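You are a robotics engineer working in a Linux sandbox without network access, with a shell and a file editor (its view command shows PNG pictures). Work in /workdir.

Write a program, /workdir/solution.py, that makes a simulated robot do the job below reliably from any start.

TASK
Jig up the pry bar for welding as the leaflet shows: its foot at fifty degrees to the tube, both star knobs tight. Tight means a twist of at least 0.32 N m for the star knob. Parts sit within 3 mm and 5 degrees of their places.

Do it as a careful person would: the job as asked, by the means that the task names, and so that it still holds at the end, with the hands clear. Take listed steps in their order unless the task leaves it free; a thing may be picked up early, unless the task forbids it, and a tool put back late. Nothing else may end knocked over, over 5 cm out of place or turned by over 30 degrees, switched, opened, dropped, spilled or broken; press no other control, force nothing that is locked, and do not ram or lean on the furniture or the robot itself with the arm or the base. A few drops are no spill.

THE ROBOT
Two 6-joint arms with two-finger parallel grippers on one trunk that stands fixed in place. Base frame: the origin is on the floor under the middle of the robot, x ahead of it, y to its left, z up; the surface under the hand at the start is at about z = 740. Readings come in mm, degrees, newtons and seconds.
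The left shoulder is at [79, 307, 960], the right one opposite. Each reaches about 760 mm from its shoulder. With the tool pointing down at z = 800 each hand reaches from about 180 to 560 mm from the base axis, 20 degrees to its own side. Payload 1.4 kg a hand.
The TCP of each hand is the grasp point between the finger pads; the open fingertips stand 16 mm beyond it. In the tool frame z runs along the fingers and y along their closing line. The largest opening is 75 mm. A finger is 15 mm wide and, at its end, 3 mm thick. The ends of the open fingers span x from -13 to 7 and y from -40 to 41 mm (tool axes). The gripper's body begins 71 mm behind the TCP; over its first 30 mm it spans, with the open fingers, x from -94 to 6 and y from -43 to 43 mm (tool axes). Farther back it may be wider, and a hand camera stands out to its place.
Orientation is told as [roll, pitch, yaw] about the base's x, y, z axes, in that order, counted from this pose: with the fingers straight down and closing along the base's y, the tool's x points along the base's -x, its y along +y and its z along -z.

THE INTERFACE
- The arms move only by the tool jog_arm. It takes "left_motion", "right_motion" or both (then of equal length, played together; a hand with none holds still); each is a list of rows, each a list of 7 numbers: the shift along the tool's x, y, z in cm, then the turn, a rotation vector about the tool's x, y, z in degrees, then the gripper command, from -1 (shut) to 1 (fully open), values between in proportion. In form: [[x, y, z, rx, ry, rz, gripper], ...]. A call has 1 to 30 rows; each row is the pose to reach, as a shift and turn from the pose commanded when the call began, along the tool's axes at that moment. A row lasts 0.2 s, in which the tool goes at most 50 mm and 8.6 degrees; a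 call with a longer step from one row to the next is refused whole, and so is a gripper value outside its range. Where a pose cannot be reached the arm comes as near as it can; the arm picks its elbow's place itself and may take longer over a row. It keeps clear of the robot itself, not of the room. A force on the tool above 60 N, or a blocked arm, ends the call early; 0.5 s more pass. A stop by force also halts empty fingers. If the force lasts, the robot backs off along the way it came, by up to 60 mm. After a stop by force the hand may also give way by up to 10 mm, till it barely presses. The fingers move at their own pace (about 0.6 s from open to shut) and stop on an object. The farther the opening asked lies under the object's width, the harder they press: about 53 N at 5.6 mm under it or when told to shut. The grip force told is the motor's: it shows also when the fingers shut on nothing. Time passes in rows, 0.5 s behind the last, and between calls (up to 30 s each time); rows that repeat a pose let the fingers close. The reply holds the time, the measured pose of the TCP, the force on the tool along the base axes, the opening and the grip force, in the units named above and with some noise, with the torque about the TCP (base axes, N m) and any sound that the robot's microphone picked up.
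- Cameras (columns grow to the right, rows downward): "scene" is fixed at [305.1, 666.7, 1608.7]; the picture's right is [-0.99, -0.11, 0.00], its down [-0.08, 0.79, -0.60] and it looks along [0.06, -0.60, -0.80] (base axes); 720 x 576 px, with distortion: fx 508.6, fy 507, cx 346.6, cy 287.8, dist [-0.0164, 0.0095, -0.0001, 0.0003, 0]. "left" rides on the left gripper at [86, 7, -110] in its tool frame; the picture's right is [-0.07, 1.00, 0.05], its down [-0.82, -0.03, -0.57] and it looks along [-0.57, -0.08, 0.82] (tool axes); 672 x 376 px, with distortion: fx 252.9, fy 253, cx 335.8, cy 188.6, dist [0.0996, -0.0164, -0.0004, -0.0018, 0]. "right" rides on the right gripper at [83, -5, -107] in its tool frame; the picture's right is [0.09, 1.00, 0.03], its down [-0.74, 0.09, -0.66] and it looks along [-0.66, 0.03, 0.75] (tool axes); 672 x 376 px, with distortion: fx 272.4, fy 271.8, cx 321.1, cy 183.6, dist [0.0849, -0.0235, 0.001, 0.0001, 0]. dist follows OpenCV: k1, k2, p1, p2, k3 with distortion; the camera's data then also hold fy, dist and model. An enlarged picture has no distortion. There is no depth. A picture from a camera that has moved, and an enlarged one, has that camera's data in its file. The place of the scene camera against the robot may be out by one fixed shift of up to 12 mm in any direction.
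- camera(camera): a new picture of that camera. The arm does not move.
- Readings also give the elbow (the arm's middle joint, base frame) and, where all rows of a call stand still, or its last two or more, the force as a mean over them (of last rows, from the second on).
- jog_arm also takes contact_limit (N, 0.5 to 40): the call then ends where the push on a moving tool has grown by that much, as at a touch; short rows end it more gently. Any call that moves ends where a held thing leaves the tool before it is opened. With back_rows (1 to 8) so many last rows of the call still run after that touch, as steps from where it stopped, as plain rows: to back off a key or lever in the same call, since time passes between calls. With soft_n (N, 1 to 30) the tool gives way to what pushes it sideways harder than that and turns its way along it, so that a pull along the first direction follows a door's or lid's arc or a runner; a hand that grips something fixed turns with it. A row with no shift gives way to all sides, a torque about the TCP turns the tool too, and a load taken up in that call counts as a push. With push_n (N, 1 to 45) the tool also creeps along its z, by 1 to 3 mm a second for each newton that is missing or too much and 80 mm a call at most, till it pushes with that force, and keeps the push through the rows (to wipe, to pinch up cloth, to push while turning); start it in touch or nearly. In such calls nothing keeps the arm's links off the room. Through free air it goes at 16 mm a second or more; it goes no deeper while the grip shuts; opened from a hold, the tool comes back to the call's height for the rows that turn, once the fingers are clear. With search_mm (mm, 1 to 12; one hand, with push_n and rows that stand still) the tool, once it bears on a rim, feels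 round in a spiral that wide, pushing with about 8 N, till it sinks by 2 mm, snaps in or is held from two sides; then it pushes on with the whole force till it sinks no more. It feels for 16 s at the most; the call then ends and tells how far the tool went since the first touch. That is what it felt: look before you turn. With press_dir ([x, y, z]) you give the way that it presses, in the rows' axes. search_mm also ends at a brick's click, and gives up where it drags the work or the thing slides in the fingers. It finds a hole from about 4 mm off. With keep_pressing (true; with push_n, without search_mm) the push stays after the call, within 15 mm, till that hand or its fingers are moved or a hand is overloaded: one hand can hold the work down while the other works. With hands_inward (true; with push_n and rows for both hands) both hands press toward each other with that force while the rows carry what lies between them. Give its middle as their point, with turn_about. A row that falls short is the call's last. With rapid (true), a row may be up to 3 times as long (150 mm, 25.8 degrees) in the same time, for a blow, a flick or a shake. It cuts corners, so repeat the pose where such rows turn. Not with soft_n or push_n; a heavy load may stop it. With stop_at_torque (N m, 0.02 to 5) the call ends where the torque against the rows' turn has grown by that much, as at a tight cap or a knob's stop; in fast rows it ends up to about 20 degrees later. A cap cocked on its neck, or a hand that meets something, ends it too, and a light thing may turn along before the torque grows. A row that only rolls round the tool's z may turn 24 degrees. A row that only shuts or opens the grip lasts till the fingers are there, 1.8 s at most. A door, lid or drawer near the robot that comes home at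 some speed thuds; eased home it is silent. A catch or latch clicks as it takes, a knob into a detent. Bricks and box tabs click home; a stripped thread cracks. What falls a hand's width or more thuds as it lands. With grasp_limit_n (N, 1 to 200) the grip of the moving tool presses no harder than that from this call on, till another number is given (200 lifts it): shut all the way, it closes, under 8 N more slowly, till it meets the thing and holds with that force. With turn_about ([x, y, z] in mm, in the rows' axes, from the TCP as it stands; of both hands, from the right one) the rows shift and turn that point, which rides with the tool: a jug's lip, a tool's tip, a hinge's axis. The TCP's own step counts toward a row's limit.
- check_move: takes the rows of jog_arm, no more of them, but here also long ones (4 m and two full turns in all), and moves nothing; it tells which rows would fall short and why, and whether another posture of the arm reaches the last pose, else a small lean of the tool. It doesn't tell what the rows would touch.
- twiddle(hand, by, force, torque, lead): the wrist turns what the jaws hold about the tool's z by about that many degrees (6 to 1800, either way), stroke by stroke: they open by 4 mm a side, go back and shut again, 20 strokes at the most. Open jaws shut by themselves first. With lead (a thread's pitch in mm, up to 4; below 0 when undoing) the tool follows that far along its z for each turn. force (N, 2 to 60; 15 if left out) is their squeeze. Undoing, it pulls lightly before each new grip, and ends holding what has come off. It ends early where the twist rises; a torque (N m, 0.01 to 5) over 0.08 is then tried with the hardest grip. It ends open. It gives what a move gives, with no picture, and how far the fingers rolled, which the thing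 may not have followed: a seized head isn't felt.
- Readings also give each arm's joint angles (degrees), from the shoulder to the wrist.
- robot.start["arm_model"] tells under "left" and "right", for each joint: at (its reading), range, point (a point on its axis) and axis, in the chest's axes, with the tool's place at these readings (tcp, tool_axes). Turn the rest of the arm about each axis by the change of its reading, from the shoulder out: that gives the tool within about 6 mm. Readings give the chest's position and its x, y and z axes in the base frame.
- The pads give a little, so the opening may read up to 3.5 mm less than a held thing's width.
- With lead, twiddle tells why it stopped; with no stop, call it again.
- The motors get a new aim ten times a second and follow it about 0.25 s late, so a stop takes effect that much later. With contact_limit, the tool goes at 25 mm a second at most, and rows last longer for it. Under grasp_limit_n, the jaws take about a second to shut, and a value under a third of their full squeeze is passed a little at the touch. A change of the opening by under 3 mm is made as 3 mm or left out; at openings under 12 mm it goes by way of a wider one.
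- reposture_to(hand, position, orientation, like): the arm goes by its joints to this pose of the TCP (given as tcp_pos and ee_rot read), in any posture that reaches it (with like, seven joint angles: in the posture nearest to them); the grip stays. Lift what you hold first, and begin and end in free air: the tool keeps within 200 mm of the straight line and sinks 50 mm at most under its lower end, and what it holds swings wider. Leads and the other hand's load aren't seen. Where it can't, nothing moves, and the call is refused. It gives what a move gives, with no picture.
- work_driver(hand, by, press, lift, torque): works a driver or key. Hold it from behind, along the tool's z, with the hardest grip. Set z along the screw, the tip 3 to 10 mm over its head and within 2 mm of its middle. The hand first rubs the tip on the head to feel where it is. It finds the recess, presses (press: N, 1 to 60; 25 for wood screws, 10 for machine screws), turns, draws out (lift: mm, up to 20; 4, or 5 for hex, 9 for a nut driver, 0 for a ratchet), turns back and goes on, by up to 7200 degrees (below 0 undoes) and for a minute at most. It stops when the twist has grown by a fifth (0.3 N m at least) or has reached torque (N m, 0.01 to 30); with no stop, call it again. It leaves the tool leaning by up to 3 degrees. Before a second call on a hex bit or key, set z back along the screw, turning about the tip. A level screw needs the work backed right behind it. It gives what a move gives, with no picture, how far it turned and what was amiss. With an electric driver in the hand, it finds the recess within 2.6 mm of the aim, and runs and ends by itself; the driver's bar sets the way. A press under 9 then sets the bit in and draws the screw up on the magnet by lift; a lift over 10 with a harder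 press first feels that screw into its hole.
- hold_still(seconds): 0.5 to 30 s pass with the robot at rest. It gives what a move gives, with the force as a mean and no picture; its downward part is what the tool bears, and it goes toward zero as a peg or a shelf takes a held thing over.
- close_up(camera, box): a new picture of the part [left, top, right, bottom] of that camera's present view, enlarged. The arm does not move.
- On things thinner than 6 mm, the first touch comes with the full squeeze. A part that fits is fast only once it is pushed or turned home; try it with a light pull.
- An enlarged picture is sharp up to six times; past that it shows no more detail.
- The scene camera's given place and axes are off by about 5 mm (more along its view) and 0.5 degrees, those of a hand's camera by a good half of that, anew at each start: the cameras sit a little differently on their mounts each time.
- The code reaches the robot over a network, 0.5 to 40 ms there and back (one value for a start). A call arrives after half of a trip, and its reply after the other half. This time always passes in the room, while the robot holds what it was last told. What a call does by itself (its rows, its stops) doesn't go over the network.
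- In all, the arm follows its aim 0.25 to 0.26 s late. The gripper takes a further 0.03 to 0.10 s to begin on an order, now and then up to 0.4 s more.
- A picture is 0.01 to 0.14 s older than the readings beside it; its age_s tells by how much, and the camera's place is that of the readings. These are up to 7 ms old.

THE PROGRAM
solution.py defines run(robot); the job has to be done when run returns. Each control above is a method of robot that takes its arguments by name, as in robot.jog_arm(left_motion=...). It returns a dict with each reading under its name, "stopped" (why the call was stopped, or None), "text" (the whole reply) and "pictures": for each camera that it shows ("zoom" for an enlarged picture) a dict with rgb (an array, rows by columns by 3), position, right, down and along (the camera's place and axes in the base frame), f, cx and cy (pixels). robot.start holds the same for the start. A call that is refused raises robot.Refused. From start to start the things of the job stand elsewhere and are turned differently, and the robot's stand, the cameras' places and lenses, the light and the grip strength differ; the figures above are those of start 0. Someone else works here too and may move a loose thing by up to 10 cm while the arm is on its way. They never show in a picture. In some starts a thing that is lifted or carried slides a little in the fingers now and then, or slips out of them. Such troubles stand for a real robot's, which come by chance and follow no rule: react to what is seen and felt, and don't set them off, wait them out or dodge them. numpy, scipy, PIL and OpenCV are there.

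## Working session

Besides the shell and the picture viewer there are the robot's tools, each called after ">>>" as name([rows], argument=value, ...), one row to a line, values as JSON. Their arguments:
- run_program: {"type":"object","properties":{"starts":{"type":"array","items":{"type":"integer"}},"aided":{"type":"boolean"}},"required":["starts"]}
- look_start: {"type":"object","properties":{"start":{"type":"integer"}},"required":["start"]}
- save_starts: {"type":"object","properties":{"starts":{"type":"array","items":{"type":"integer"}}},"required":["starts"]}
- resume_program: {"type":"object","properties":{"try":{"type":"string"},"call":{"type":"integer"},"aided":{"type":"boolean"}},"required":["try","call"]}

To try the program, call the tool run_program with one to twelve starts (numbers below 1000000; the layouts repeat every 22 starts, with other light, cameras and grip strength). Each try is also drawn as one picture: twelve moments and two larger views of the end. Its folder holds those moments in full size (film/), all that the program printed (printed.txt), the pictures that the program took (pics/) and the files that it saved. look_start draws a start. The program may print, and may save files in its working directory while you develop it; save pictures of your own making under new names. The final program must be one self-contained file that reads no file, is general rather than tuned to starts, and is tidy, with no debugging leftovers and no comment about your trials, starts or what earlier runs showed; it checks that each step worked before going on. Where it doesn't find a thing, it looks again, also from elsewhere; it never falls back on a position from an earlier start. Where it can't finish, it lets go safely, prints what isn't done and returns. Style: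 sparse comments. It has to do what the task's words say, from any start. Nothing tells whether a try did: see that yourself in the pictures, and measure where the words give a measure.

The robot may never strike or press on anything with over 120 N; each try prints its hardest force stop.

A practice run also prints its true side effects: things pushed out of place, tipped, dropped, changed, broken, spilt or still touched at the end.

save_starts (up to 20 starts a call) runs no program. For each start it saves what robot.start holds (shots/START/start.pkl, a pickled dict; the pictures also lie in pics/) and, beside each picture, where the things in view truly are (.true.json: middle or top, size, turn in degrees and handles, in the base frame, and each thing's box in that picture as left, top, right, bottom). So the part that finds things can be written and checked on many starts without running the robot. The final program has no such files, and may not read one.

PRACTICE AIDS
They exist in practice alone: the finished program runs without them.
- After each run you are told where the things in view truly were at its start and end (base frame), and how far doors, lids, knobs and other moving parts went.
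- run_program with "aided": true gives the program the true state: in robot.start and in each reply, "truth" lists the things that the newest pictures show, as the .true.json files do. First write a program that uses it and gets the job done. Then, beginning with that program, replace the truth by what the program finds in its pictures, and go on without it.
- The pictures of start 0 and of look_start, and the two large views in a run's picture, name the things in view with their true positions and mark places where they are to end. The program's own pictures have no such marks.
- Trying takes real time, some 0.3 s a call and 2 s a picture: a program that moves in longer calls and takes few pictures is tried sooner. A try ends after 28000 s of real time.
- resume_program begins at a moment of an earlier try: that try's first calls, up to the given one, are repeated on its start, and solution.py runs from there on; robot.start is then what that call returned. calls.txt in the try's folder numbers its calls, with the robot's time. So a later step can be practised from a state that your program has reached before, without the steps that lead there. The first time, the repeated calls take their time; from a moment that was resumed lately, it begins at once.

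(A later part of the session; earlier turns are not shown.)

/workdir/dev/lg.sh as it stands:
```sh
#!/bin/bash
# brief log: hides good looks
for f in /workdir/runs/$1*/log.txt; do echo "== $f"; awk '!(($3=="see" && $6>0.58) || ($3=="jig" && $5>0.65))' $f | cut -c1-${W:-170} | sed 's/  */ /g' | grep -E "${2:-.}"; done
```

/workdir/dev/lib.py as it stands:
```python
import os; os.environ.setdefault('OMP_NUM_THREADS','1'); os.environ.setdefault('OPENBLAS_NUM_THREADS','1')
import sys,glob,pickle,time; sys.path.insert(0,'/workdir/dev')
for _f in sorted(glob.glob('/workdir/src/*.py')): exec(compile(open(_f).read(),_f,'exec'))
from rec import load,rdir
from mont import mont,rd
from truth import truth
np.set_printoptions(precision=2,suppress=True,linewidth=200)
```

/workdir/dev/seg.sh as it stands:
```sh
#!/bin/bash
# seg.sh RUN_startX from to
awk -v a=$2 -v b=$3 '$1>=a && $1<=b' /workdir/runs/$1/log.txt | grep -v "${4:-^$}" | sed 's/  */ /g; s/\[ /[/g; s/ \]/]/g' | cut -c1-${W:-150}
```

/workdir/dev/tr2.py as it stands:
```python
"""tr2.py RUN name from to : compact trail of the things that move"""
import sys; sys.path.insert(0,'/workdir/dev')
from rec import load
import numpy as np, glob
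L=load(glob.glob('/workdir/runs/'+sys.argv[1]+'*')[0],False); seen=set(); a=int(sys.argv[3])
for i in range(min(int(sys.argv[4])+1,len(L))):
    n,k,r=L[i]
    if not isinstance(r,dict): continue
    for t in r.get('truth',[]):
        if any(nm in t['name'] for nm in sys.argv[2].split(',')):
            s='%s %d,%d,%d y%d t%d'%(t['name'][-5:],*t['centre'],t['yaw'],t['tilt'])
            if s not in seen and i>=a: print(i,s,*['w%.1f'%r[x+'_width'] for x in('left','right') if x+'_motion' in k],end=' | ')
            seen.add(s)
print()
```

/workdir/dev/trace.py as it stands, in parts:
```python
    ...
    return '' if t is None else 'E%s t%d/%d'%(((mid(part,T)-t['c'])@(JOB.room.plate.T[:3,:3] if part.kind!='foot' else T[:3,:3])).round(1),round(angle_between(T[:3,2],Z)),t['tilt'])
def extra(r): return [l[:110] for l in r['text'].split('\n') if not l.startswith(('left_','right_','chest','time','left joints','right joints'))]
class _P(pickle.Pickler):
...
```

```bash
cd /workdir; W=130 dev/lg.sh 038 '[A-Z]{3}|>|File|Error' | grep -v "TIGHT\|torque grew\|BLOCKED\|NOJIG\|STOCK.*\[\]\|LOOKED.*\[\]\|MOVED 0"; cd dev; python3 score.py 038
```

```text
== /workdir/runs/038_start50/log.txt
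 450 508 TROUBLE something keeps the fingers from the tube
 950 1165 END cpu 136 mem 354 14 2
== /workdir/runs/038_start64/log.txt
 448 535 > l stopped in row 9 (left hand): the held thing left the tool; the commanded pose is now the measured one
 449 536 TROUBLE the tube is not where it was
 470 571 LOOKED [588. 421. 870.] 174 missing ['knob']
 708 800 > l stops so far: 1, the hardest at 70 N | stopped in row 2 (left hand): the force on the tool passed its limit at 70
 709 800 > l stops so far: 1, the hardest at 70 N
 710 803 > l stops so far: 1, the hardest at 70 N
 714 804 > l stops so far: 1, the hardest at 70 N
 715 806 > l stops so far: 1, the hardest at 70 N
 719 806 MISFIT pin 3.8 mm 0.0 deg [-3.7 0.7 0. ] E[-1.4 1.1 -0.4] t0/6
 720 812 > l stops so far: 1, the hardest at 70 N
 723 818 > l stops so far: 1, the hardest at 70 N
 726 820 > l stops so far: 1, the hardest at 70 N
 729 826 > l stops so far: 1, the hardest at 70 N
 731 826 MISFIT pin 3.5 mm 4.6 deg [-3.2 1.4 0. ] E[-0.4 1.8 -0.3] t5/6
 731 826 MISFIT tube 2.5 mm 0.9 deg [-2.3 1. -0. ] E[0.8 0.5 1.1] t0/0
 732 830 > l stops so far: 1, the hardest at 70 N
 735 834 > l stops so far: 1, the hardest at 70 N
 738 835 > l stops so far: 1, the hardest at 70 N
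 741 841 > l stops so far: 1, the hardest at 70 N
 743 841 MISFIT tube 2.7 mm 1.4 deg [-2.5 0.6 -0.5] E[0.5 0.2 0.6] t1/0
 744 846 > l stops so far: 1, the hardest at 70 N
 747 850 > l stops so far: 1, the hardest at 70 N
 750 853 > l stops so far: 1, the hardest at 70 N
 753 860 > l stops so far: 1, the hardest at 70 N
 756 869 > l stops so far: 1, the hardest at 70 N
 758 873 > l stops so far: 1, the hardest at 70 N
 760 879 > l stops so far: 1, the hardest at 70 N
 762 881 > l stops so far: 1, the hardest at 70 N
 764 886 > l stops so far: 1, the hardest at 70 N
 765 891 > r stops so far: 1, the hardest at 70 N
 767 896 > r stops so far: 1, the hardest at 70 N
 767 896 LOOKED [721. 309. 782.] 85 missing ['knob']
 767 896 TROUBLE no pin can be brought to its place
 768 896 DRAG left pin [720. 309. 782.]
 768 896 TROUBLE the pin is out of reach
 778 924 > l stops so far: 1, the hardest at 70 N
 780 926 > l stops so far: 1, the hardest at 70 N
 782 931 > l stops so far: 1, the hardest at 70 N
 784 937 > l stops so far: 1, the hardest at 70 N
 786 939 > l stops so far: 1, the hardest at 70 N
 788 940 > l stops so far: 1, the hardest at 70 N
 790 944 > l stops so far: 1, the hardest at 70 N
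 792 945 > l stops so far: 1, the hardest at 70 N
 794 948 > l stops so far: 1, the hardest at 70 N
 795 951 > r stops so far: 1, the hardest at 70 N
 797 953 > r stops so far: 1, the hardest at 70 N
 799 954 > r stops so far: 1, the hardest at 70 N
 801 956 > r stops so far: 1, the hardest at 70 N
 803 958 > r stops so far: 1, the hardest at 70 N
 805 959 > r stops so far: 1, the hardest at 70 N
 807 961 > r stops so far: 1, the hardest at 70 N
 809 966 > r stops so far: 1, the hardest at 70 N
 811 969 > r stops so far: 1, the hardest at 70 N
 811 969 TROUBLE no pin can be brought to its place
 814 993 > l stops so far: 1, the hardest at 70 N
 816 994 > l stops so far: 1, the hardest at 70 N
 818 1001 > l stops so far: 1, the hardest at 70 N
 820 1004 > l stops so far: 1, the hardest at 70 N
 820 1004 TROUBLE no pin can be brought to its place
 821 1004 DRAG left pin [720. 310. 783.]
 821 1004 TROUBLE the pin is out of reach
 831 1022 > l stops so far: 1, the hardest at 70 N
 833 1024 > l stops so far: 1, the hardest at 70 N
 835 1026 > l stops so far: 1, the hardest at 70 N
 837 1031 > l stops so far: 1, the hardest at 70 N
 839 1033 > l stops so far: 1, the hardest at 70 N
 841 1037 > l stops so far: 1, the hardest at 70 N
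 843 1039 > l stops so far: 1, the hardest at 70 N
 845 1044 > l stops so far: 1, the hardest at 70 N
 847 1048 > l stops so far: 1, the hardest at 70 N
 848 1050 > r stops so far: 1, the hardest at 70 N
 850 1053 > r stops so far: 1, the hardest at 70 N
 852 1055 > r stops so far: 1, the hardest at 70 N
 854 1060 > r stops so far: 1, the hardest at 70 N
 856 1062 > r stops so far: 1, the hardest at 70 N
 858 1064 > r stops so far: 1, the hardest at 70 N
 860 1066 > r stops so far: 1, the hardest at 70 N
 862 1067 > r stops so far: 1, the hardest at 70 N
 864 1072 > r stops so far: 1, the hardest at 70 N
 864 1072 TROUBLE no pin can be brought to its place
 864 1072 CRASH DEV LIMIT
 864 1072 END cpu 194 mem 298 8 0
== /workdir/runs/038_start68/log.txt
 875 1120 END cpu 124 mem 276 14 2
== /workdir/runs/038_start71/log.txt
 403 489 TROUBLE something keeps the fingers from the pin
 502 568 TROUBLE the tube is not where it was
 844 893 MISFIT knob 1.5 mm 5.1 deg [-0. -0.1 1.5] E[ 1. -1.1 0.1] t5/0
 856 911 MISFIT knob 2.8 mm 0.4 deg [0.2 0. 2.8] E[ 1.2 -0.6 1.4] t0/0
 856 911 TROUBLE the knob sits 2.8 mm and 0.4 degrees off
 891 937 MISFIT knob 2.5 mm 0.7 deg [-0.1 0.1 2.5] E[ 0.8 -0.5 1.1] t1/0
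 903 956 MISFIT knob 2.3 mm 0.3 deg [-0.2 0.1 2.3] E[ 0.8 -0.5 0.9] t0/0
 903 956 TROUBLE the knob sits 2.3 mm and 0.3 degrees off
1221 1558 END cpu 152 mem 307 14 2
== /workdir/runs/038_start72/log.txt
 999 1243 END cpu 132 mem 330 14 2
== /workdir/runs/038_start73/log.txt
 141 215 TROUBLE the chill lies otherwise than it seemed
 892 920 TROUBLE the knob is not where it was
1114 1417 END cpu 134 mem 298 14 2
== /workdir/runs/038_start76/log.txt
 122 248 > l stopped in row 5 (left hand): the held thing left the tool; the commanded pose is now the measured one
 123 250 TROUBLE the saddle is not where it was
 307 447 TROUBLE the pin lies otherwise than it seemed
 446 581 > r stopped in row 14 (right hand): the held thing left the tool; the commanded pose is now the measured one
 447 582 TROUBLE the block is not where it was
 798 936 PLATE MOVED 1.0 mm 0.10 deg
1085 1395 END cpu 168 mem 355 14 2
== /workdir/runs/038_start77/log.txt
 233 376 TROUBLE no chill can be brought to its place
 276 443 TROUBLE no chill can be brought to its place
 415 585 TROUBLE something keeps the fingers from the pin
 429 596 TROUBLE something keeps the fingers from the pin
1130 1507 END cpu 207 mem 349 14 2
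== /workdir/runs/038_start79/log.txt
 740 747 TROUBLE the knob is not where it was
 856 1014 > l left hand out of reach, approached as far as the arm can: row 1 (row 1: the arm can't take that pose from this
 870 1029 MISFIT knob 4.1 mm 0.5 deg [-2.3 1.3 -3.1] E[-3.1 1. -2.5] t1/0
 965 1266 END cpu 138 mem 335 14 2
== /workdir/runs/038_start81/log.txt
 510 585 > l stopped in row 1 (left hand): the held thing left the tool; the commanded pose is now the measured one
 511 586 TROUBLE the tube is not where it was
1042 1121 TROUBLE something keeps the fingers from the knob
1301 1627 END cpu 149 mem 281 14 2
== /workdir/runs/038_start84/log.txt
 301 393 TROUBLE the pin is not where it was
 329 432 TROUBLE the pin is not where it was
 358 471 TROUBLE the pin is not where it was
 383 513 TROUBLE the pin is not where it was
 408 550 TROUBLE the pin is not where it was
 436 591 TROUBLE the pin is not where it was
 456 630 CRASH DEV LIMIT
 456 630 END cpu 103 mem 345 5 0
== /workdir/runs/038_start86/log.txt
 442 497 TROUBLE the tube lies otherwise than it seemed
 459 511 TROUBLE something keeps the fingers from the tube
1023 1308 END cpu 133 mem 283 14 2
038_50 14 max 1.2 tilt 0 tu 0.3,-0.7,0.2/0 sl 0.6,-0.0,0.5/0 fo 0.7,-1.0,0.2/0 st 0.7/-1 0.2/-1 kz -0.1 -0.1
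038_68 14 max 0.9 tilt 0 tu 0.1,-0.0,0.2/0 sl -0.0,0.1,0.4/0 fo 0.3,-0.7,0.2/0 st 0.5/0 0.9/-1 kz -0.2 -0.2
038_71 14 max 0.8 tilt 0 tu -0.2,0.3,-0.7/0 sl -0.1,0.1,-0.2/0 fo 0.5,0.2,0.2/0 st 0.5/1 0.7/0 kz 0.1 0.1
038_72 14 max 1.1 tilt 0 tu 0.3,1.0,0.2/0 sl 0.5,0.8,0.5/0 fo -0.1,-0.1,0.2/0 st 0.8/0 0.5/-1 kz -0.1 -0.1
038_73 14 max 1.0 tilt 0 tu 0.4,0.1,0.3/0 sl 0.2,0.9,-0.2/0 fo 0.6,-0.1,0.2/-1 st 0.2/0 0.5/-1 kz -0.1 -0.1
038_76 13 max 1.3 tilt 0 tu -0.4,-0.0,0.2/0 sl -0.4,0.6,0.4/0 fo 0.0,-0.2,0.2/1 st 1.3/0 0.7/0 kz -0.2 -0.2
038_77 13 max 1.3 tilt 0 tu 0.3,0.6,-0.4/1 sl 0.7,0.4,-0.4/0 fo 0.9,-0.8,-0.4/1 st 0.8/1 0.8/1 kz 0.3 0.3
038_79 14 max 1.2 tilt 0 tu -0.5,-0.2,-0.7/0 sl -0.7,0.3,-0.4/0 fo -1.0,0.5,0.2/0 st 0.6/0 0.3/0 kz 0.2 0.2
038_81 14 max 1.1 tilt 0 tu 0.8,0.0,-0.4/1 sl 0.0,0.4,0.4/0 fo 0.3,0.9,-0.2/1 st 1.1/0 0.7/0 kz 0.3 0.3
038_86 14 max 0.8 tilt 0 tu 0.2,0.1,-0.3/0 sl -0.2,0.4,-0.2/0 fo -0.5,0.6,-0.2/0 st 0.4/0 0.5/0 kz 0.6 -0.4
```

```bash
cd /workdir && sed -i "s/l.startswith(('left_'/l.startswith(('stops so far','left_'/" dev/trace.py; dev/seg.sh 038_start64 430 720 "jig \|stops so far: 1, the hardest at 70 N$" | awk '!($3=="see" && $6>0.6)' | cut -c1-200; python3 dev/tr2.py 038_start64 'handle,pin,foot' 640 720
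```

```text
 431 518 misfit block 0.4 mm 0.6 deg [0.2 -0.1 -0.4] E[0.5 0.6 0.9] t1/0
 432 518 pick tube left cost 0.9 lean 15 [520. 606. 774.] [-63. -0. 14.] [0.3 0. -1.]
 444 530 grasped 40.1 of 39.3 [0.9 0.7 -0.3]
 447 531 hand over from left
 448 535 > l stopped in row 9 (left hand): the held thing left the tool; the commanded pose is now the measured one
 449 536 TROUBLE the tube is not where it was
 470 571 LOOKED [588. 421. 870.] 174 missing ['knob']
 471 571 pick tube left cost 2.0 lean 12 [618. 437. 769.] [-94. -0. 14.] [0.3 0. -1.]
 481 593 grasped 39.7 of 39.3 [0.3 0.9 -0.7]
 484 594 hand over from left
 501 615 grasped 39.5 of 39.3 [1.2 0.9 -0.2]
 505 618 hand over from right
 521 638 grasped 39.5 of 39.3 [0.9 0.8 0.1]
 525 641 seat tube left lean 14
 536 654 aimed [-0.3 0.6 23.5] [-0.2 0. 0.1] E[0.2 0. 1.6] t0/1
 544 662 lowered 21.4/-3.0 18.2/-2.6 16.3/-1.0 12.4/-1.5 9.2/-1.0 4.1/-2.7 1.0/-2.1 0.7/-1.7 [-0.8 0. 0.4] [7.4, -0.2, -1.2]
 544 662 true up
 562 672 misfit tube 0.9 mm 0.9 deg [-0.3 0.3 0.8] E[0.8 0.8 2.] t1/0
 563 672 pick sleeve left cost 1.8 lean 0 [538. 547. 767.] [-0. -0. 37.] [0. 0. -1.]
 573 684 grasped 18.6 of 19.7 [0.1 0.5 -0.7]
 576 685 seat sleeve left lean 1
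 591 701 aimed [-0.6 0.4 -23.2] [-0.1 0.2 0.3] E[0.6 0.6 -0.7] t180/1
 599 709 lowered 19.6/-0.7 17.3/0.5 14.7/1.4 10.9/1.2 6.7/0.5 3.4/0.7 1.0/1.8 1.0/2.5 [0.5 0.2 -1.] [-0.2, -0.4, 1.3]
 604 711 misfit sleeve 0.4 mm 0.4 deg [-0.7 -0.5 -0.] E[-0.5 -0.2 1.] t180/0
 605 711 pick foot left cost 4.6 lean 0 [472. 453. 773.] [68. -8. 48.] [0. 0. -1.]
 616 723 grasped 17.1 of 17.5 [0.8 -0.8 -0.2]
 619 725 seat foot left lean 0
 637 739 aimed [-2.6 -0.1 16.] [-0.5 0.1 -0.2] E[0.3 0.7 0.3] t8/8
 642 744 lowered 14.0/-3.9 10.3/-4.1 7.0/-4.0 3.2/-4.3 0.3/-4.5 [0.1 -0.3 0.7] [0.6, -0.2, -3.9]
 653 754 lowered 12.6/-3.6 9.5/-3.2 5.6/-3.7 2.2/-3.5 1.2/-3.7 [-0. -0.1 1.2] [-0.1, 0.4, -3.8]
 658 759 lowered 10.7/-3.7 7.8/-2.8 3.3/-3.5 0.8/-2.4 0.6/-1.1 [-0.7 -0.4 1.8] [-1.3, -1.0, 1.8]
 658 759 true up
 708 800 > l stops so far: 1, the hardest at 70 N | stopped in row 2 (left hand): the force on the tool passed its limit at 70 N (the readings are fro
 718 806 misfit foot 0.7 mm 3.3 deg [-0. 0.7 0.1] E[0.2 -0.5 1.1] t3/0
 719 806 MISFIT pin 3.8 mm 0.0 deg [-3.7 0.7 0.] E[-1.4 1.1 -0.4] t0/6
640  foot 392,307,816 y-130 t8 w17.1 | 641  foot 392,307,812 y-130 t8 w17.1 | 642  foot 392,307,809 y-130 t8 w17.1 | 644  foot 388,298,808 y-130 t8 w17.1 | 647 p pin 366,293,769 y-16 t0 w17.1 | 647  foot 381,289,808 y-130 t8 w17.1 | 648  foot 381,289,809 y-130 t8 w17.1 | 649 p pin 366,294,769 y-16 t1 w17.1 | 649  foot 381,289,807 y-130 t8 w17.1 | 650 p pin 366,294,769 y-16 t2 w17.1 | 650  foot 380,289,804 y-130 t8 w17.1 | 651  foot 380,289,801 y-130 t8 w17.1 | 652  foot 380,289,797 y-130 t8 w17.1 | 653  foot 380,289,796 y-130 t8 w17.1 | 654  foot 381,290,792 y-130 t6 w17.1 | 655 p pin 366,294,769 y-16 t0 w17.1 | 655  foot 381,290,790 y-130 t4 w17.1 | 656  foot 382,290,785 y-130 t2 w17.1 | 657  foot 382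,291,783 y-130 t1 w17.1 | 659  foot 382,290,781 y-130 t0 w27.2 | 663 p pin 366,293,769 y-15 t0 w18.4 | 663  tube 544,306,784 y179 t0 w18.4 | 667  foot 383,290,781 y-130 t0 w18.4 | 672 p pin 701,305,769 y46 t1 w18.4 | 672  foot 383,291,781 y-130 t0 w18.4 | 676  tube 544,307,784 y179 t0 w26.4 | 680 p pin 702,305,770 y46 t6 w18.8 | 680  tube 546,307,784 y179 t0 w18.8 | 682  foot 383,291,781 y-130 t1 w18.8 | 690 p pin 702,305,770 y47 t6 w18.8 | 697 p pin 703,305,770 y47 t6 w18.8 | 697  foot 383,291,781 y-128 t0 w18.8 | 698 p pin 703,305,770 y48 t6 w18.8 | 704  foot 383,292,781 y-128 t1 w18.8 | 705 p pin 366,294,769 y-14 t1 w19.0 | 705 p pin 702,305,770 y48 t6 w19.0 | 705  foot 383,292,782 y-129 t5 w19.0 | 706 p pin 366,294,770 y-14 t5 w19.0 | 706 p pin 433,348,769 y-120 t3 w19.0 | 706 p pin 703,305,770 y48 t7 w19.0 | 706  tube 546,308,785 y178 t2 w19.0 | 706  foot 383,294,783 y-130 t8 w19.0 | 707 p pin 366,295,770 y-13 t6 w19.0 | 707 p pin 434,349,770 y-120 t7 w19.0 | 707 p pin 702,305,770 y49 t6 w19.0 | 707  foot 383,295,785 y-130 t11 w19.0 | 708 p pin 366,295,770 y-12 t7 w19.2 | 708 p pin 703,305,770 y49 t6 w19.2 | 708  tube 546,305,784 y-179 t0 w19.2 | 708  foot 385,296,786 y-134 t14 w19.2 | 710 p pin 367,293,769 y-12 t0 w27.2 | 710  foot 385,292,781 y-133 t0 w27.2 | 
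```

```bash
cd /workdir && wc -l src/*.py && cat src/h_hands.py
```

```text
   161 src/a_geom.py
   334 src/b_shapes.py
   540 src/c_vision.py
   235 src/d_arm.py
   344 src/e_room.py
   164 src/f_search.py
   251 src/g_plan.py
   361 src/h_hands.py
   306 src/i_job.py
  2696 total


# ---------------------------------------------------------------- handling

THREAD_PITCH, SNUG_TORQUE, FINAL_TORQUE, PROOF_TORQUE = 1.25, 0.25, 0.7, 0.5
SLIDING = ("tube", "foot")
# How far, in mm and degrees, a part may be off when it has been set into its place, and when it surely lies on its seat.
SET_IN, LYING = (np.diag(np.power(spread, -2.0)) for spread in ((3, 3, 0.6, 3, 3, 4), (3, 3, 0.05, 0.3, 0.3, 2)))


def longest_run(flags):
    runs = [list(run) for flag, run in itertools.groupby(range(len(flags)), flags.__getitem__) if flag]
    return max(runs, key=len, default=[])


def levelled(part, goal):
    """The part's pose with the height and the tilt of the goal."""
    T = turned(part.T, align(part.T[:3, 2], goal[:3, 2]), part.centre)
    return shifted(T, (goal - T)[2, 3] * Z)


class Hands:
    """Takes parts up, hands them over and sets them in, guided by the cameras."""

    def __init__(self, room):
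        self.room = room
        self.studs = Shape([prism(circle(4, 16, spot), 0, STUD_TOP) for spot in STUDS], scale=room.plate.scale)

    def pictures(self, cameras, thing, border):
        views = [self.room.picture_of(camera, apply(thing.T, thing.shape.corners), border) for camera in cameras]
        return [view for view in views if view]

    def locate(self, part, views, spread, scene_slack):
        """Finds a part near where it is thought to be."""
        room, cover = self.room, self.room.standing(part)
        slacks = [0 if view.arm else scene_slack for view in views]

        def fit_from(T, reaches):
            return Fit([Thing(part.kind, part.shape, T)], views, cover, spread, reaches, slacks, scene_slack / 250)

        fits = [fit_from(part.T, reaches) for reaches in ((2, 1, 0.7), (5, 3, 1.5, 0.7))]
        if part.kind in SLIDING:
            fits += [fit_from(part.T @ pose(step * X), (2, 1, 0.7)) for step in (-6, -3, 3, 6)]
        if max(fit.support for fit in fits) < 0.75:
            gallery = Gallery(part.kind, part.shape, part.centre, views, cover)
            steps = room.rng.multivariate_normal(np.zeros(6), np.linalg.inv(information(spread)), 3000) * 2
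            tried = shifted(turned(part.T, steps[:, 3:], part.centre), steps[:, :3])
            better, _ = climb(gallery.score, tried, [(12, 40, 1.2, 2), (3, 60, 0.6, 1)], room.rng, part.shape)
            fits += [fit_from(T, (3, 1.5, 0.7)) for T in better]
        poses = np.array([fit.T for fit in fits])
        steps = np.c_[apply(poses, [part.shape.centre])[:, 0] - part.centre, rotvec(poses @ inv(part.T))]
        surprise = np.log1p((steps @ information(spread) * steps).sum(1))
        fit = fits[np.argmax([fit.support for fit in fits] - 0.04 * surprise)]
        near = [bool(view.arm) for view in views]
        if fit.support < 0.42 or fit.found[near].sum() < 0.42 * fit.expected[near].sum() - 5:
            raise Lost(part)
        part.T = fit.T
        return fit

    def look_at(self, part, arm, spread, scene_slack=2.0):
        return self.locate(part, self.pictures([arm, None], part, 18), spread, scene_slack)

    def inspect(self, arm, scene_slack=2.0, doubt=(3, 0.7, 3, 3, 8, 3)):
        """Finds how the part sits in the fingers."""
        part, axes = arm.load, np.kron(np.eye(2), arm.tool[:3, :3])
        part.T = arm.tool @ arm.grip
        firm, slid = (axes * np.power(spread, -2.0) @ axes.T for spread in (doubt, np.add(doubt, (5, 0.3, 5, 2, 32, 2))))
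        try:
            self.look_at(part, arm, firm, scene_slack)
        except Lost:
            self.locate(part, self.pictures([arm, None], part, 45), slid, scene_slack)
        arm.grip = inv(arm.tool) @ part.T

    def jig(self):
        return [self.room.plate, Thing("studs", self.studs, self.room.plate.T)] + self.room.seated

    def sight_jig(self, arm):
        """Corrects the arm's model, for this place only, by what its camera sees of the jig."""
        marks, views = self.jig(), self.pictures([arm], self.room.plate, 8)
        lever, centre = np.eye(6), np.mean([mark.centre for mark in marks], 0)
        lever[:3, 3:] = np.radians(np.cross(np.eye(3), arm.tool[:3, 3] - centre)).T
        spread, cover = lever.T @ information((3, 0.7)) @ lever, self.room.standing() + arm.cargo()
        fits = [Fit(marks, views, cover, spread, reaches) for reaches in ((2, 1, 0.7), (6, 3, 1.5, 0.7))]
        if max(map(SUPPORT, fits)) < 0.55:
            fits.append(Fit(marks, views, cover, spread, (16, 10, 6, 3, 1.5, 0.7)))
        fit = max(fits, key=SUPPORT)
        if fit.support < 0.45 or fit.found[0] < 100:
            return None
        arm.fix = inv(fit.motion) @ arm.fix
        return fit

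    def follow_jig(self):
        """Looks whether the plate has slid on the bench; returns the scene camera's picture of it."""
        marks, views = self.jig(), self.pictures([None], self.room.plate, 10)
        fit = max((Fit(marks, views, self.room.standing(), FLAT, reaches)
                   for reaches in ((2, 1), (8, 4, 2, 1), (25, 15, 8, 4, 2, 1))), key=SUPPORT)
        corners = apply(marks[0].T, marks[0].shape.corners)
        if fit.support > 0.45 and fit.found[0] > 250 and norm(apply(fit.motion, corners) - corners).max() > 1:
            for mark in marks:
                mark.T = fit.motion @ mark.T
        return views

    def go_near(self, arm, tool, way, distance):
        """Travels to a pose that lies as much of this distance short of the given one as the arm can reach."""
        q, margin = arm.joints(shifted(tool, np.outer(np.linspace(distance, 0, 8), way)))
        self.room.travel(arm, q[np.minimum(margin, 2).argmax()])

    def withdraw(self, arm, opening):
        arm.open(opening)
        arm.line(backed(arm.tool, 45))

    def grasp(self, arm, part, grip, width, obstacles, give=0.0):
        """Brings the open jaws round the part, looking again on the way, and shuts them."""
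        tool, plays, distances = part.T @ grip, np.arange(PLAY, 50, 2), np.arange(16, 46, 3)
        spare = np.array([obstacles.distance(apply(tool, finger_points(width + play))).min() for play in plays])
        opening = width + max(plays[np.cumprod(spare > min(spare[0] - 1, 0)).sum() - 1] / 2 + 1, PLAY)
        pads = apply(grip @ pose(np.outer(distances, -Z)), PAD)
        standoff = distances[np.minimum(part.shape.body.distance(pads).min(1), 4).argmax()]
        arm.open(opening)
        self.go_near(arm, backed(tool, standoff + 12), -tool[:3, 2], 35)
        for distance in (standoff, 0):
            self.look_at(part, arm, (4, 3) if distance else (1.5, 1))
            shift, turn = gap(part.T @ grip, tool)
            if shift > 10 or turn > 8:
                raise Trouble(f"the {part.kind} lies otherwise than it seemed")
            if not distance and abs((inv(part.T @ grip) @ arm.tool)[1, 3]) > (opening - width) / 4:
                arm.reach(backed(part.T @ grip, standoff), 1.5)
            arm.reach(backed(part.T @ grip, distance), 3 if distance else 1.2)
        if gap(arm.tool, part.T @ grip)[0] > 4.5:
            self.withdraw(arm, opening)
            raise Trouble(f"something keeps the fingers from the {part.kind}")
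        arm.open(0)
        if not width - give - 7 < arm.width < width + 5:
            self.withdraw(arm, max(opening, arm.width + PLAY))
            raise Trouble(f"the jaws missed the {part.kind}")
        arm.load, arm.grip = part, inv(arm.tool) @ part.T
        arm.grip[1, 3] = inv(grip)[1, 3]

    def pick(self, arm, part, hold, lift):
        grip, squares = inv(part.T) @ hold.pose @ hold.grip, symmetry(part.kind, self.room.plate.scale) @ hold.grip
        skews = gap(squares, grip)[1]
        grips = blend(squares[skews.argmin()], grip, np.linspace(0, 1, 7))
        low, high = jaw_span(part.shape, grips)
        self.room.park(arm.partner)
        self.grasp(arm, part, grip, hold.width, self.room.standing(part) + TRUNK, np.ptp(high - low))
        arm.reach(shifted(arm.tool, lift * Z), 10)
        if skews.min() > 3:
            # The opening tells how far the jaws have turned the part square to them.
            best = np.abs(high - low - arm.width).argmin()
            arm.grip = shifted(inv(grips[best]), -(low + high)[best] / 2 * Y)
            self.inspect(arm, doubt=(4, 2, 4, 10, 10, 10))
        self.inspect(arm)

    def drag(self, arm, part):
        """Draws a part that no grip can reach nearer, with the fingertips on its top."""
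        obstacles, inward = self.room.standing(part), unit((arm.base - part.centre) * (1, 1, 0))
        pulls = np.multiply.outer(np.arange(10, 80, 10), rot(np.outer(np.arange(-60, 61, 15), Z)) @ inward)
        free = obstacles.distance(apply(shifted(part.T, pulls + 6 * Z), part.shape.skin)).min(-1) > 2
        pull = pulls.reshape(-1, 3)[(free.cumprod(0) * (pulls @ inward)).argmax()]
        leans = rot(np.outer(np.arange(100, 170, 3), np.cross(inward, Z)))
        tools = backed(pose(part.centre - 4 * inward, leans)[:, None] @ ROUND, TIP).reshape(-1, 4, 4)
        tools[:, 2, 3] += part.body.high[:, 2].max() - apply(tools, finger_points(0))[..., 2].min(1)
        ends = np.array([tools, shifted(tools, pull)])
        spare = np.min([*arm.joints(ends)[1]] + [slack(arm, end, 0, obstacles, self.room.bench) for end in ends], 0)
        if spare.max() < -2 or not free[0].any():
            raise Trouble(f"the {part.kind} is out of reach")
        touch = shifted(tools[spare.argmax()], -part.centre)
        self.room.park(arm.partner)
        arm.open(0)
        self.go_near(arm, shifted(touch, part.centre + 25 * Z), Z, 10)
        self.look_at(part, arm, (4, 3))
        arm.reach(shifted(touch, part.centre + 5 * Z))
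        for step in (-13 * Z, pull, 45 * Z):
            arm.shift(step)
        part.T = shifted(part.T, pull)
        arm.open(OPEN)

    def let_go(self, arm):
        arm.unload()
        self.withdraw(arm, arm.width + PLAY + 1.5)

    def hand_over(self, giver, grip, width, meeting):
        room, part = self.room, giver.load
        taker = giver.partner
        posture = giver.joints(meeting @ inv(giver.grip))[0]
        if room.clearance(giver, posture, taker.body())[0] < 35:
            room.park(taker)
        room.travel(giver, posture)
        giver.reach(meeting @ inv(giver.grip), 6)
        self.inspect(giver)
        if gap(part.T @ grip, meeting @ grip)[1] > 10:
            raise Trouble(f"the {part.kind} has turned in the fingers")
        self.grasp(taker, part, grip, width, giver.body())
        self.let_go(giver)
        self.inspect(taker)

    def steer(self, arm, goal, share=1.0, turning=True):
        """Moves the load by a share of what it is off a pose."""
        part = arm.load
        part.T = arm.tool @ arm.grip
        arm.shift(share * (apply(goal, part.shape.centre) - part.centre), turning * rotvec(goal @ inv(part.T)), part.centre)

    def aim(self, arm, goal, depth):
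        """Brings the load down to just over a pose, looking after each step."""
        for attempt, height in enumerate(depth + np.r_[9, 6.5, 5, 4, 4, 4, 4]):
            sighted = self.sight_jig(arm)
            if attempt < 2:
                self.inspect(arm, 0.3 if sighted else 2.0)
                if arm.joints(goal @ inv(arm.grip))[1] < -8:
                    raise Trouble(f"the {arm.load.kind} has turned in the fingers")
            off = apply(arm.tool @ arm.grip - goal, arm.load.shape.corners)
            if attempt and norm(off[:, :2]).mean() < 0.4 + 0.12 * attempt and off[:, 2].mean() < height + 5:
                break
            self.steer(arm, shifted(goal, height * Z), 0.65 if attempt > 1 else 1, attempt < 3)

    def lower(self, arm, goal, beyond=1.5, wiggles=0):
        """Lowers the load to a pose, wiggling it where it sticks; returns how high over the pose it stays."""
        def strain():
            return np.array([(arm.tool - arm.tool_at(arm.aim))[2, 3], arm.reply[arm.side + "_force"][2]])

        shape, free = arm.load.shape, strain()
        turn, stuck_at = rotvec(goal @ inv(arm.tool @ arm.grip)), []
        for _ in range(36):
            centre, (lag, push) = apply(arm.tool @ arm.grip, shape.centre), strain() - free
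            off = centre - apply(goal, shape.centre)
            if (lag < 3 or lag < 7 and push < 6) and off[2] - lag > -beyond:
                sideways = np.clip(0.6 * (norm(off[:2]) - 0.6), 0, 0.7) * unit(off * (1, 1, 0))
                step = min(3.5, off[2] - lag + beyond + 0.5)
                share = step / max(off[2] - 3, step)
                arm.shift(-sideways - step * Z, share * turn, centre)
                turn = (1 - share) * turn
            elif off[2] > 1.8 and sum(height < off[2] + 3 for height in stuck_at) < wiggles:
                stuck_at.append(off[2])
                self.wiggle(arm, centre, lag + 1.5)
            else:
                break
        return off[2]

    def wiggle(self, arm, centre, relief):
        """Takes the pressure off a load that sticks, and jiggles it while the pressure returns."""
        shifts, turns = self.room.rng.uniform(-1, 1, (2, 20, 3)) * (np.arange(20) < 18)[:, None]
        shifts = np.c_[1.8 * shifts[:, :2], np.interp(range(20), (2, 14), (relief, 0))]
        arm.send(arm.displaced(shifts, turns * min(88 / arm.load.shape.radius, 2.2), centre))

    def slide_in(self, arm, way, goal):
        """Moves the foot on along its way, lets its heel down past the stop pin, and sets it level."""
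        for waypoint in way:
            self.sight_jig(arm)
            self.steer(arm, waypoint)
            self.steer(arm, waypoint, 0.65, False)
        height = 14 + self.lower(arm, shifted(way[-1], -14 * Z), 0)
        return height if height > 18 else self.lower(arm, goal @ pose(TIP_FIRST[-1, :3, 3] * (1, 1, 0)), wiggles=2)

    def release_height(self, arm, goal, most):
        """How far over a pose the load has to be let go for the fingertips to stay off the jig."""
        heights = np.arange(0, most, 0.5)
        fingers = apply(shifted(goal @ inv(arm.grip), np.outer(heights, Z)), finger_points(arm.width))
        return heights[(self.room.standing().distance(fingers, 1).min(1) - heights / 3).argmax()]

    def seat(self, arm, goal):
        """Sets the load into its place; where it does not go in, tries a little nearer and farther."""
        part = arm.load
        way = goal @ TIP_FIRST if part.kind == "foot" else goal[None]
        depth = (12 if part.kind == "foot" else DEPTH[part.kind]) * self.room.plate.scale
        self.room.park(arm.partner)
        self.go_near(arm, shifted(way[0] @ inv(arm.grip), (depth + 12) * Z), Z, 10)
        for offset in np.outer((0, 1.5, -1.5, 3, -3), unit((goal[:3, 3] - self.room.camera(arm).eye) * (1, 1, 0))):
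            entry, *onward = shifted(way, offset)
            self.aim(arm, entry, depth)
            rest = self.release_height(arm, entry, depth / 2)
            height = self.lower(arm, shifted(entry, rest * Z), 0 if onward or rest else 1.5, 2)
            if onward and height < 5:
                height = self.slide_in(arm, onward, shifted(goal, offset))
            if height < min(3.5, depth / 2):
                return
            rise = apply(entry - arm.tool_at(arm.aim) @ arm.grip, part.shape.centre)[2] + depth + 10
            arm.shift((rise + WEIGHT.get(part.kind, 0)) * Z)
        raise Trouble(f"the {part.kind} does not go into its place")

    def true_up(self, arm, goal):
        """Lets the load stand, and pushes it lengthwise on its seat until it lies just short of its stop pin."""
        part, opening = arm.unload(), arm.width + PLAY + 1.5
        try:
            for attempt in range(4):
                arm.open(opening)
                part.T = levelled(part, goal)
                self.look_at(part, arm, LYING, 0.3 if self.sight_jig(arm) else 2.0)
                miss = apply(part.T - goal, part.shape.centre) @ goal[:3, 0] + 0.3
                if abs(miss) < 0.8 + 0.2 * attempt:
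                    break
                arm.open(0)
                way, start, steps = -np.sign(miss) * goal[:3, 0], arm.tool, 0
                while (arm.tool - start)[:3, 3] @ way < abs(miss) and steps < 7 + abs(miss):
                    arm.shift(way)
                    steps += 1
                arm.shift(-0.6 * (steps - (arm.tool - start)[:3, 3] @ way) * way)
                part.T = shifted(part.T, abs(miss) * way)
        finally:
            self.withdraw(arm, opening)

    def set_down(self, arm, goal):
        self.room.park(arm.partner)
        self.go_near(arm, shifted(goal @ inv(arm.grip), 15 * Z), Z, 10)
        self.lower(arm, goal, 10)
        self.let_go(arm)

    def turning_arc(self, knob, seat):
        """The arm, and its longest run of tool poses, by which a knob can be turned clockwise."""
        room, options = self.room, []
        obstacles = room.standing(knob) + TRUNK
        for arm, lean in itertools.product(room.arms, (15, 30, 40, 46)):
            grip = pose(14 * Z, rot((180 - lean) * Y)) @ pose((6 - TIP) * Z)
            ring = seat @ spin(np.arange(360, 0, -8.0)) @ grip
            q, margin = arm.joints(np.array([ring, shifted(ring, 12 * Z), backed(ring, 35)]))
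            free = (margin.min(0) > 2) & (slack(arm, ring, 50, obstacles) > 0)
            free &= room.clearance(arm, q[0], obstacles + room.parked(arm.partner), hand=False) > 15
            run = np.int32(longest_run(np.tile(free, 2)))
            run = run[max(len(run) - 24, 0) // 2:][:24] % len(ring)
            options.append((len(run) - lean / 6 if len(run) > 2 else -99, arm, ring[run]))
        return max(options, key=operator.itemgetter(0))[1:]

    def screw(self, knob, seat):
        """Turns a knob down its stud, stroke by stroke, until it takes the final twist."""
        arm, arc = self.turning_arc(knob, seat)
        if len(arc) < 3:
            raise Trouble("no hand can turn the knob")
        self.room.park(arm.partner)
        height, opening = np.clip((inv(seat) @ knob.T)[2, 3], 0, 8), 38 * self.room.plate.scale + 12
        entry, lead = shifted(arc[len(arc) // 2], height * Z), THREAD_PITCH * 8 * (len(arc) - 1) / 360
        self.go_near(arm, backed(entry, 27), -entry[:3, 2], 15)
        arm.open(opening)
        try:
            for distance in (15, 0):
                self.sight_jig(arm)
                arm.reach(backed(entry, distance), 1.5)
            arm.send(arm.joints(shifted(arc[len(arc) // 2::-1], height * Z))[0])
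            for _ in range(int((height + 2.5) / lead) + 2):
                heights = np.maximum(height - np.linspace(0, lead, len(arc)), 0)
                q, height = arm.joints(shifted(arc, np.outer(heights, Z)))[0], heights[-1]
                if self.stroke(arm, q, seat[:3, 3]):
                    return arm
                arm.open(opening)
                arm.send(q[norm(q - arm.aim).argmin()::-1])
            raise Trouble("the knob does not get tight")
        finally:
            self.withdraw(arm, opening)

    def stroke(self, arm, q, axis):
        """Grips the knob and turns it through these postures; tells whether it has become tight."""
        arm.open(0)
        if arm.width < 28:
            raise Trouble("the jaws missed the knob")
        if not arm.send(q[1:], stop_at_torque=SNUG_TORQUE):
            return False
        rest = q[norm(q - arm.q).argmin() + 1:]
        if not len(rest) or not arm.send(arm.rows(rest[:10], turn=3.2), stop_at_torque=FINAL_TORQUE):
            return False
        arm.shift(0 * Z, -7 * Z, axis)
        torque = arm.reply[arm.side + "_ft_torque"][2]
        arm.send(arm.q)
        return torque > PROOF_TORQUE
```

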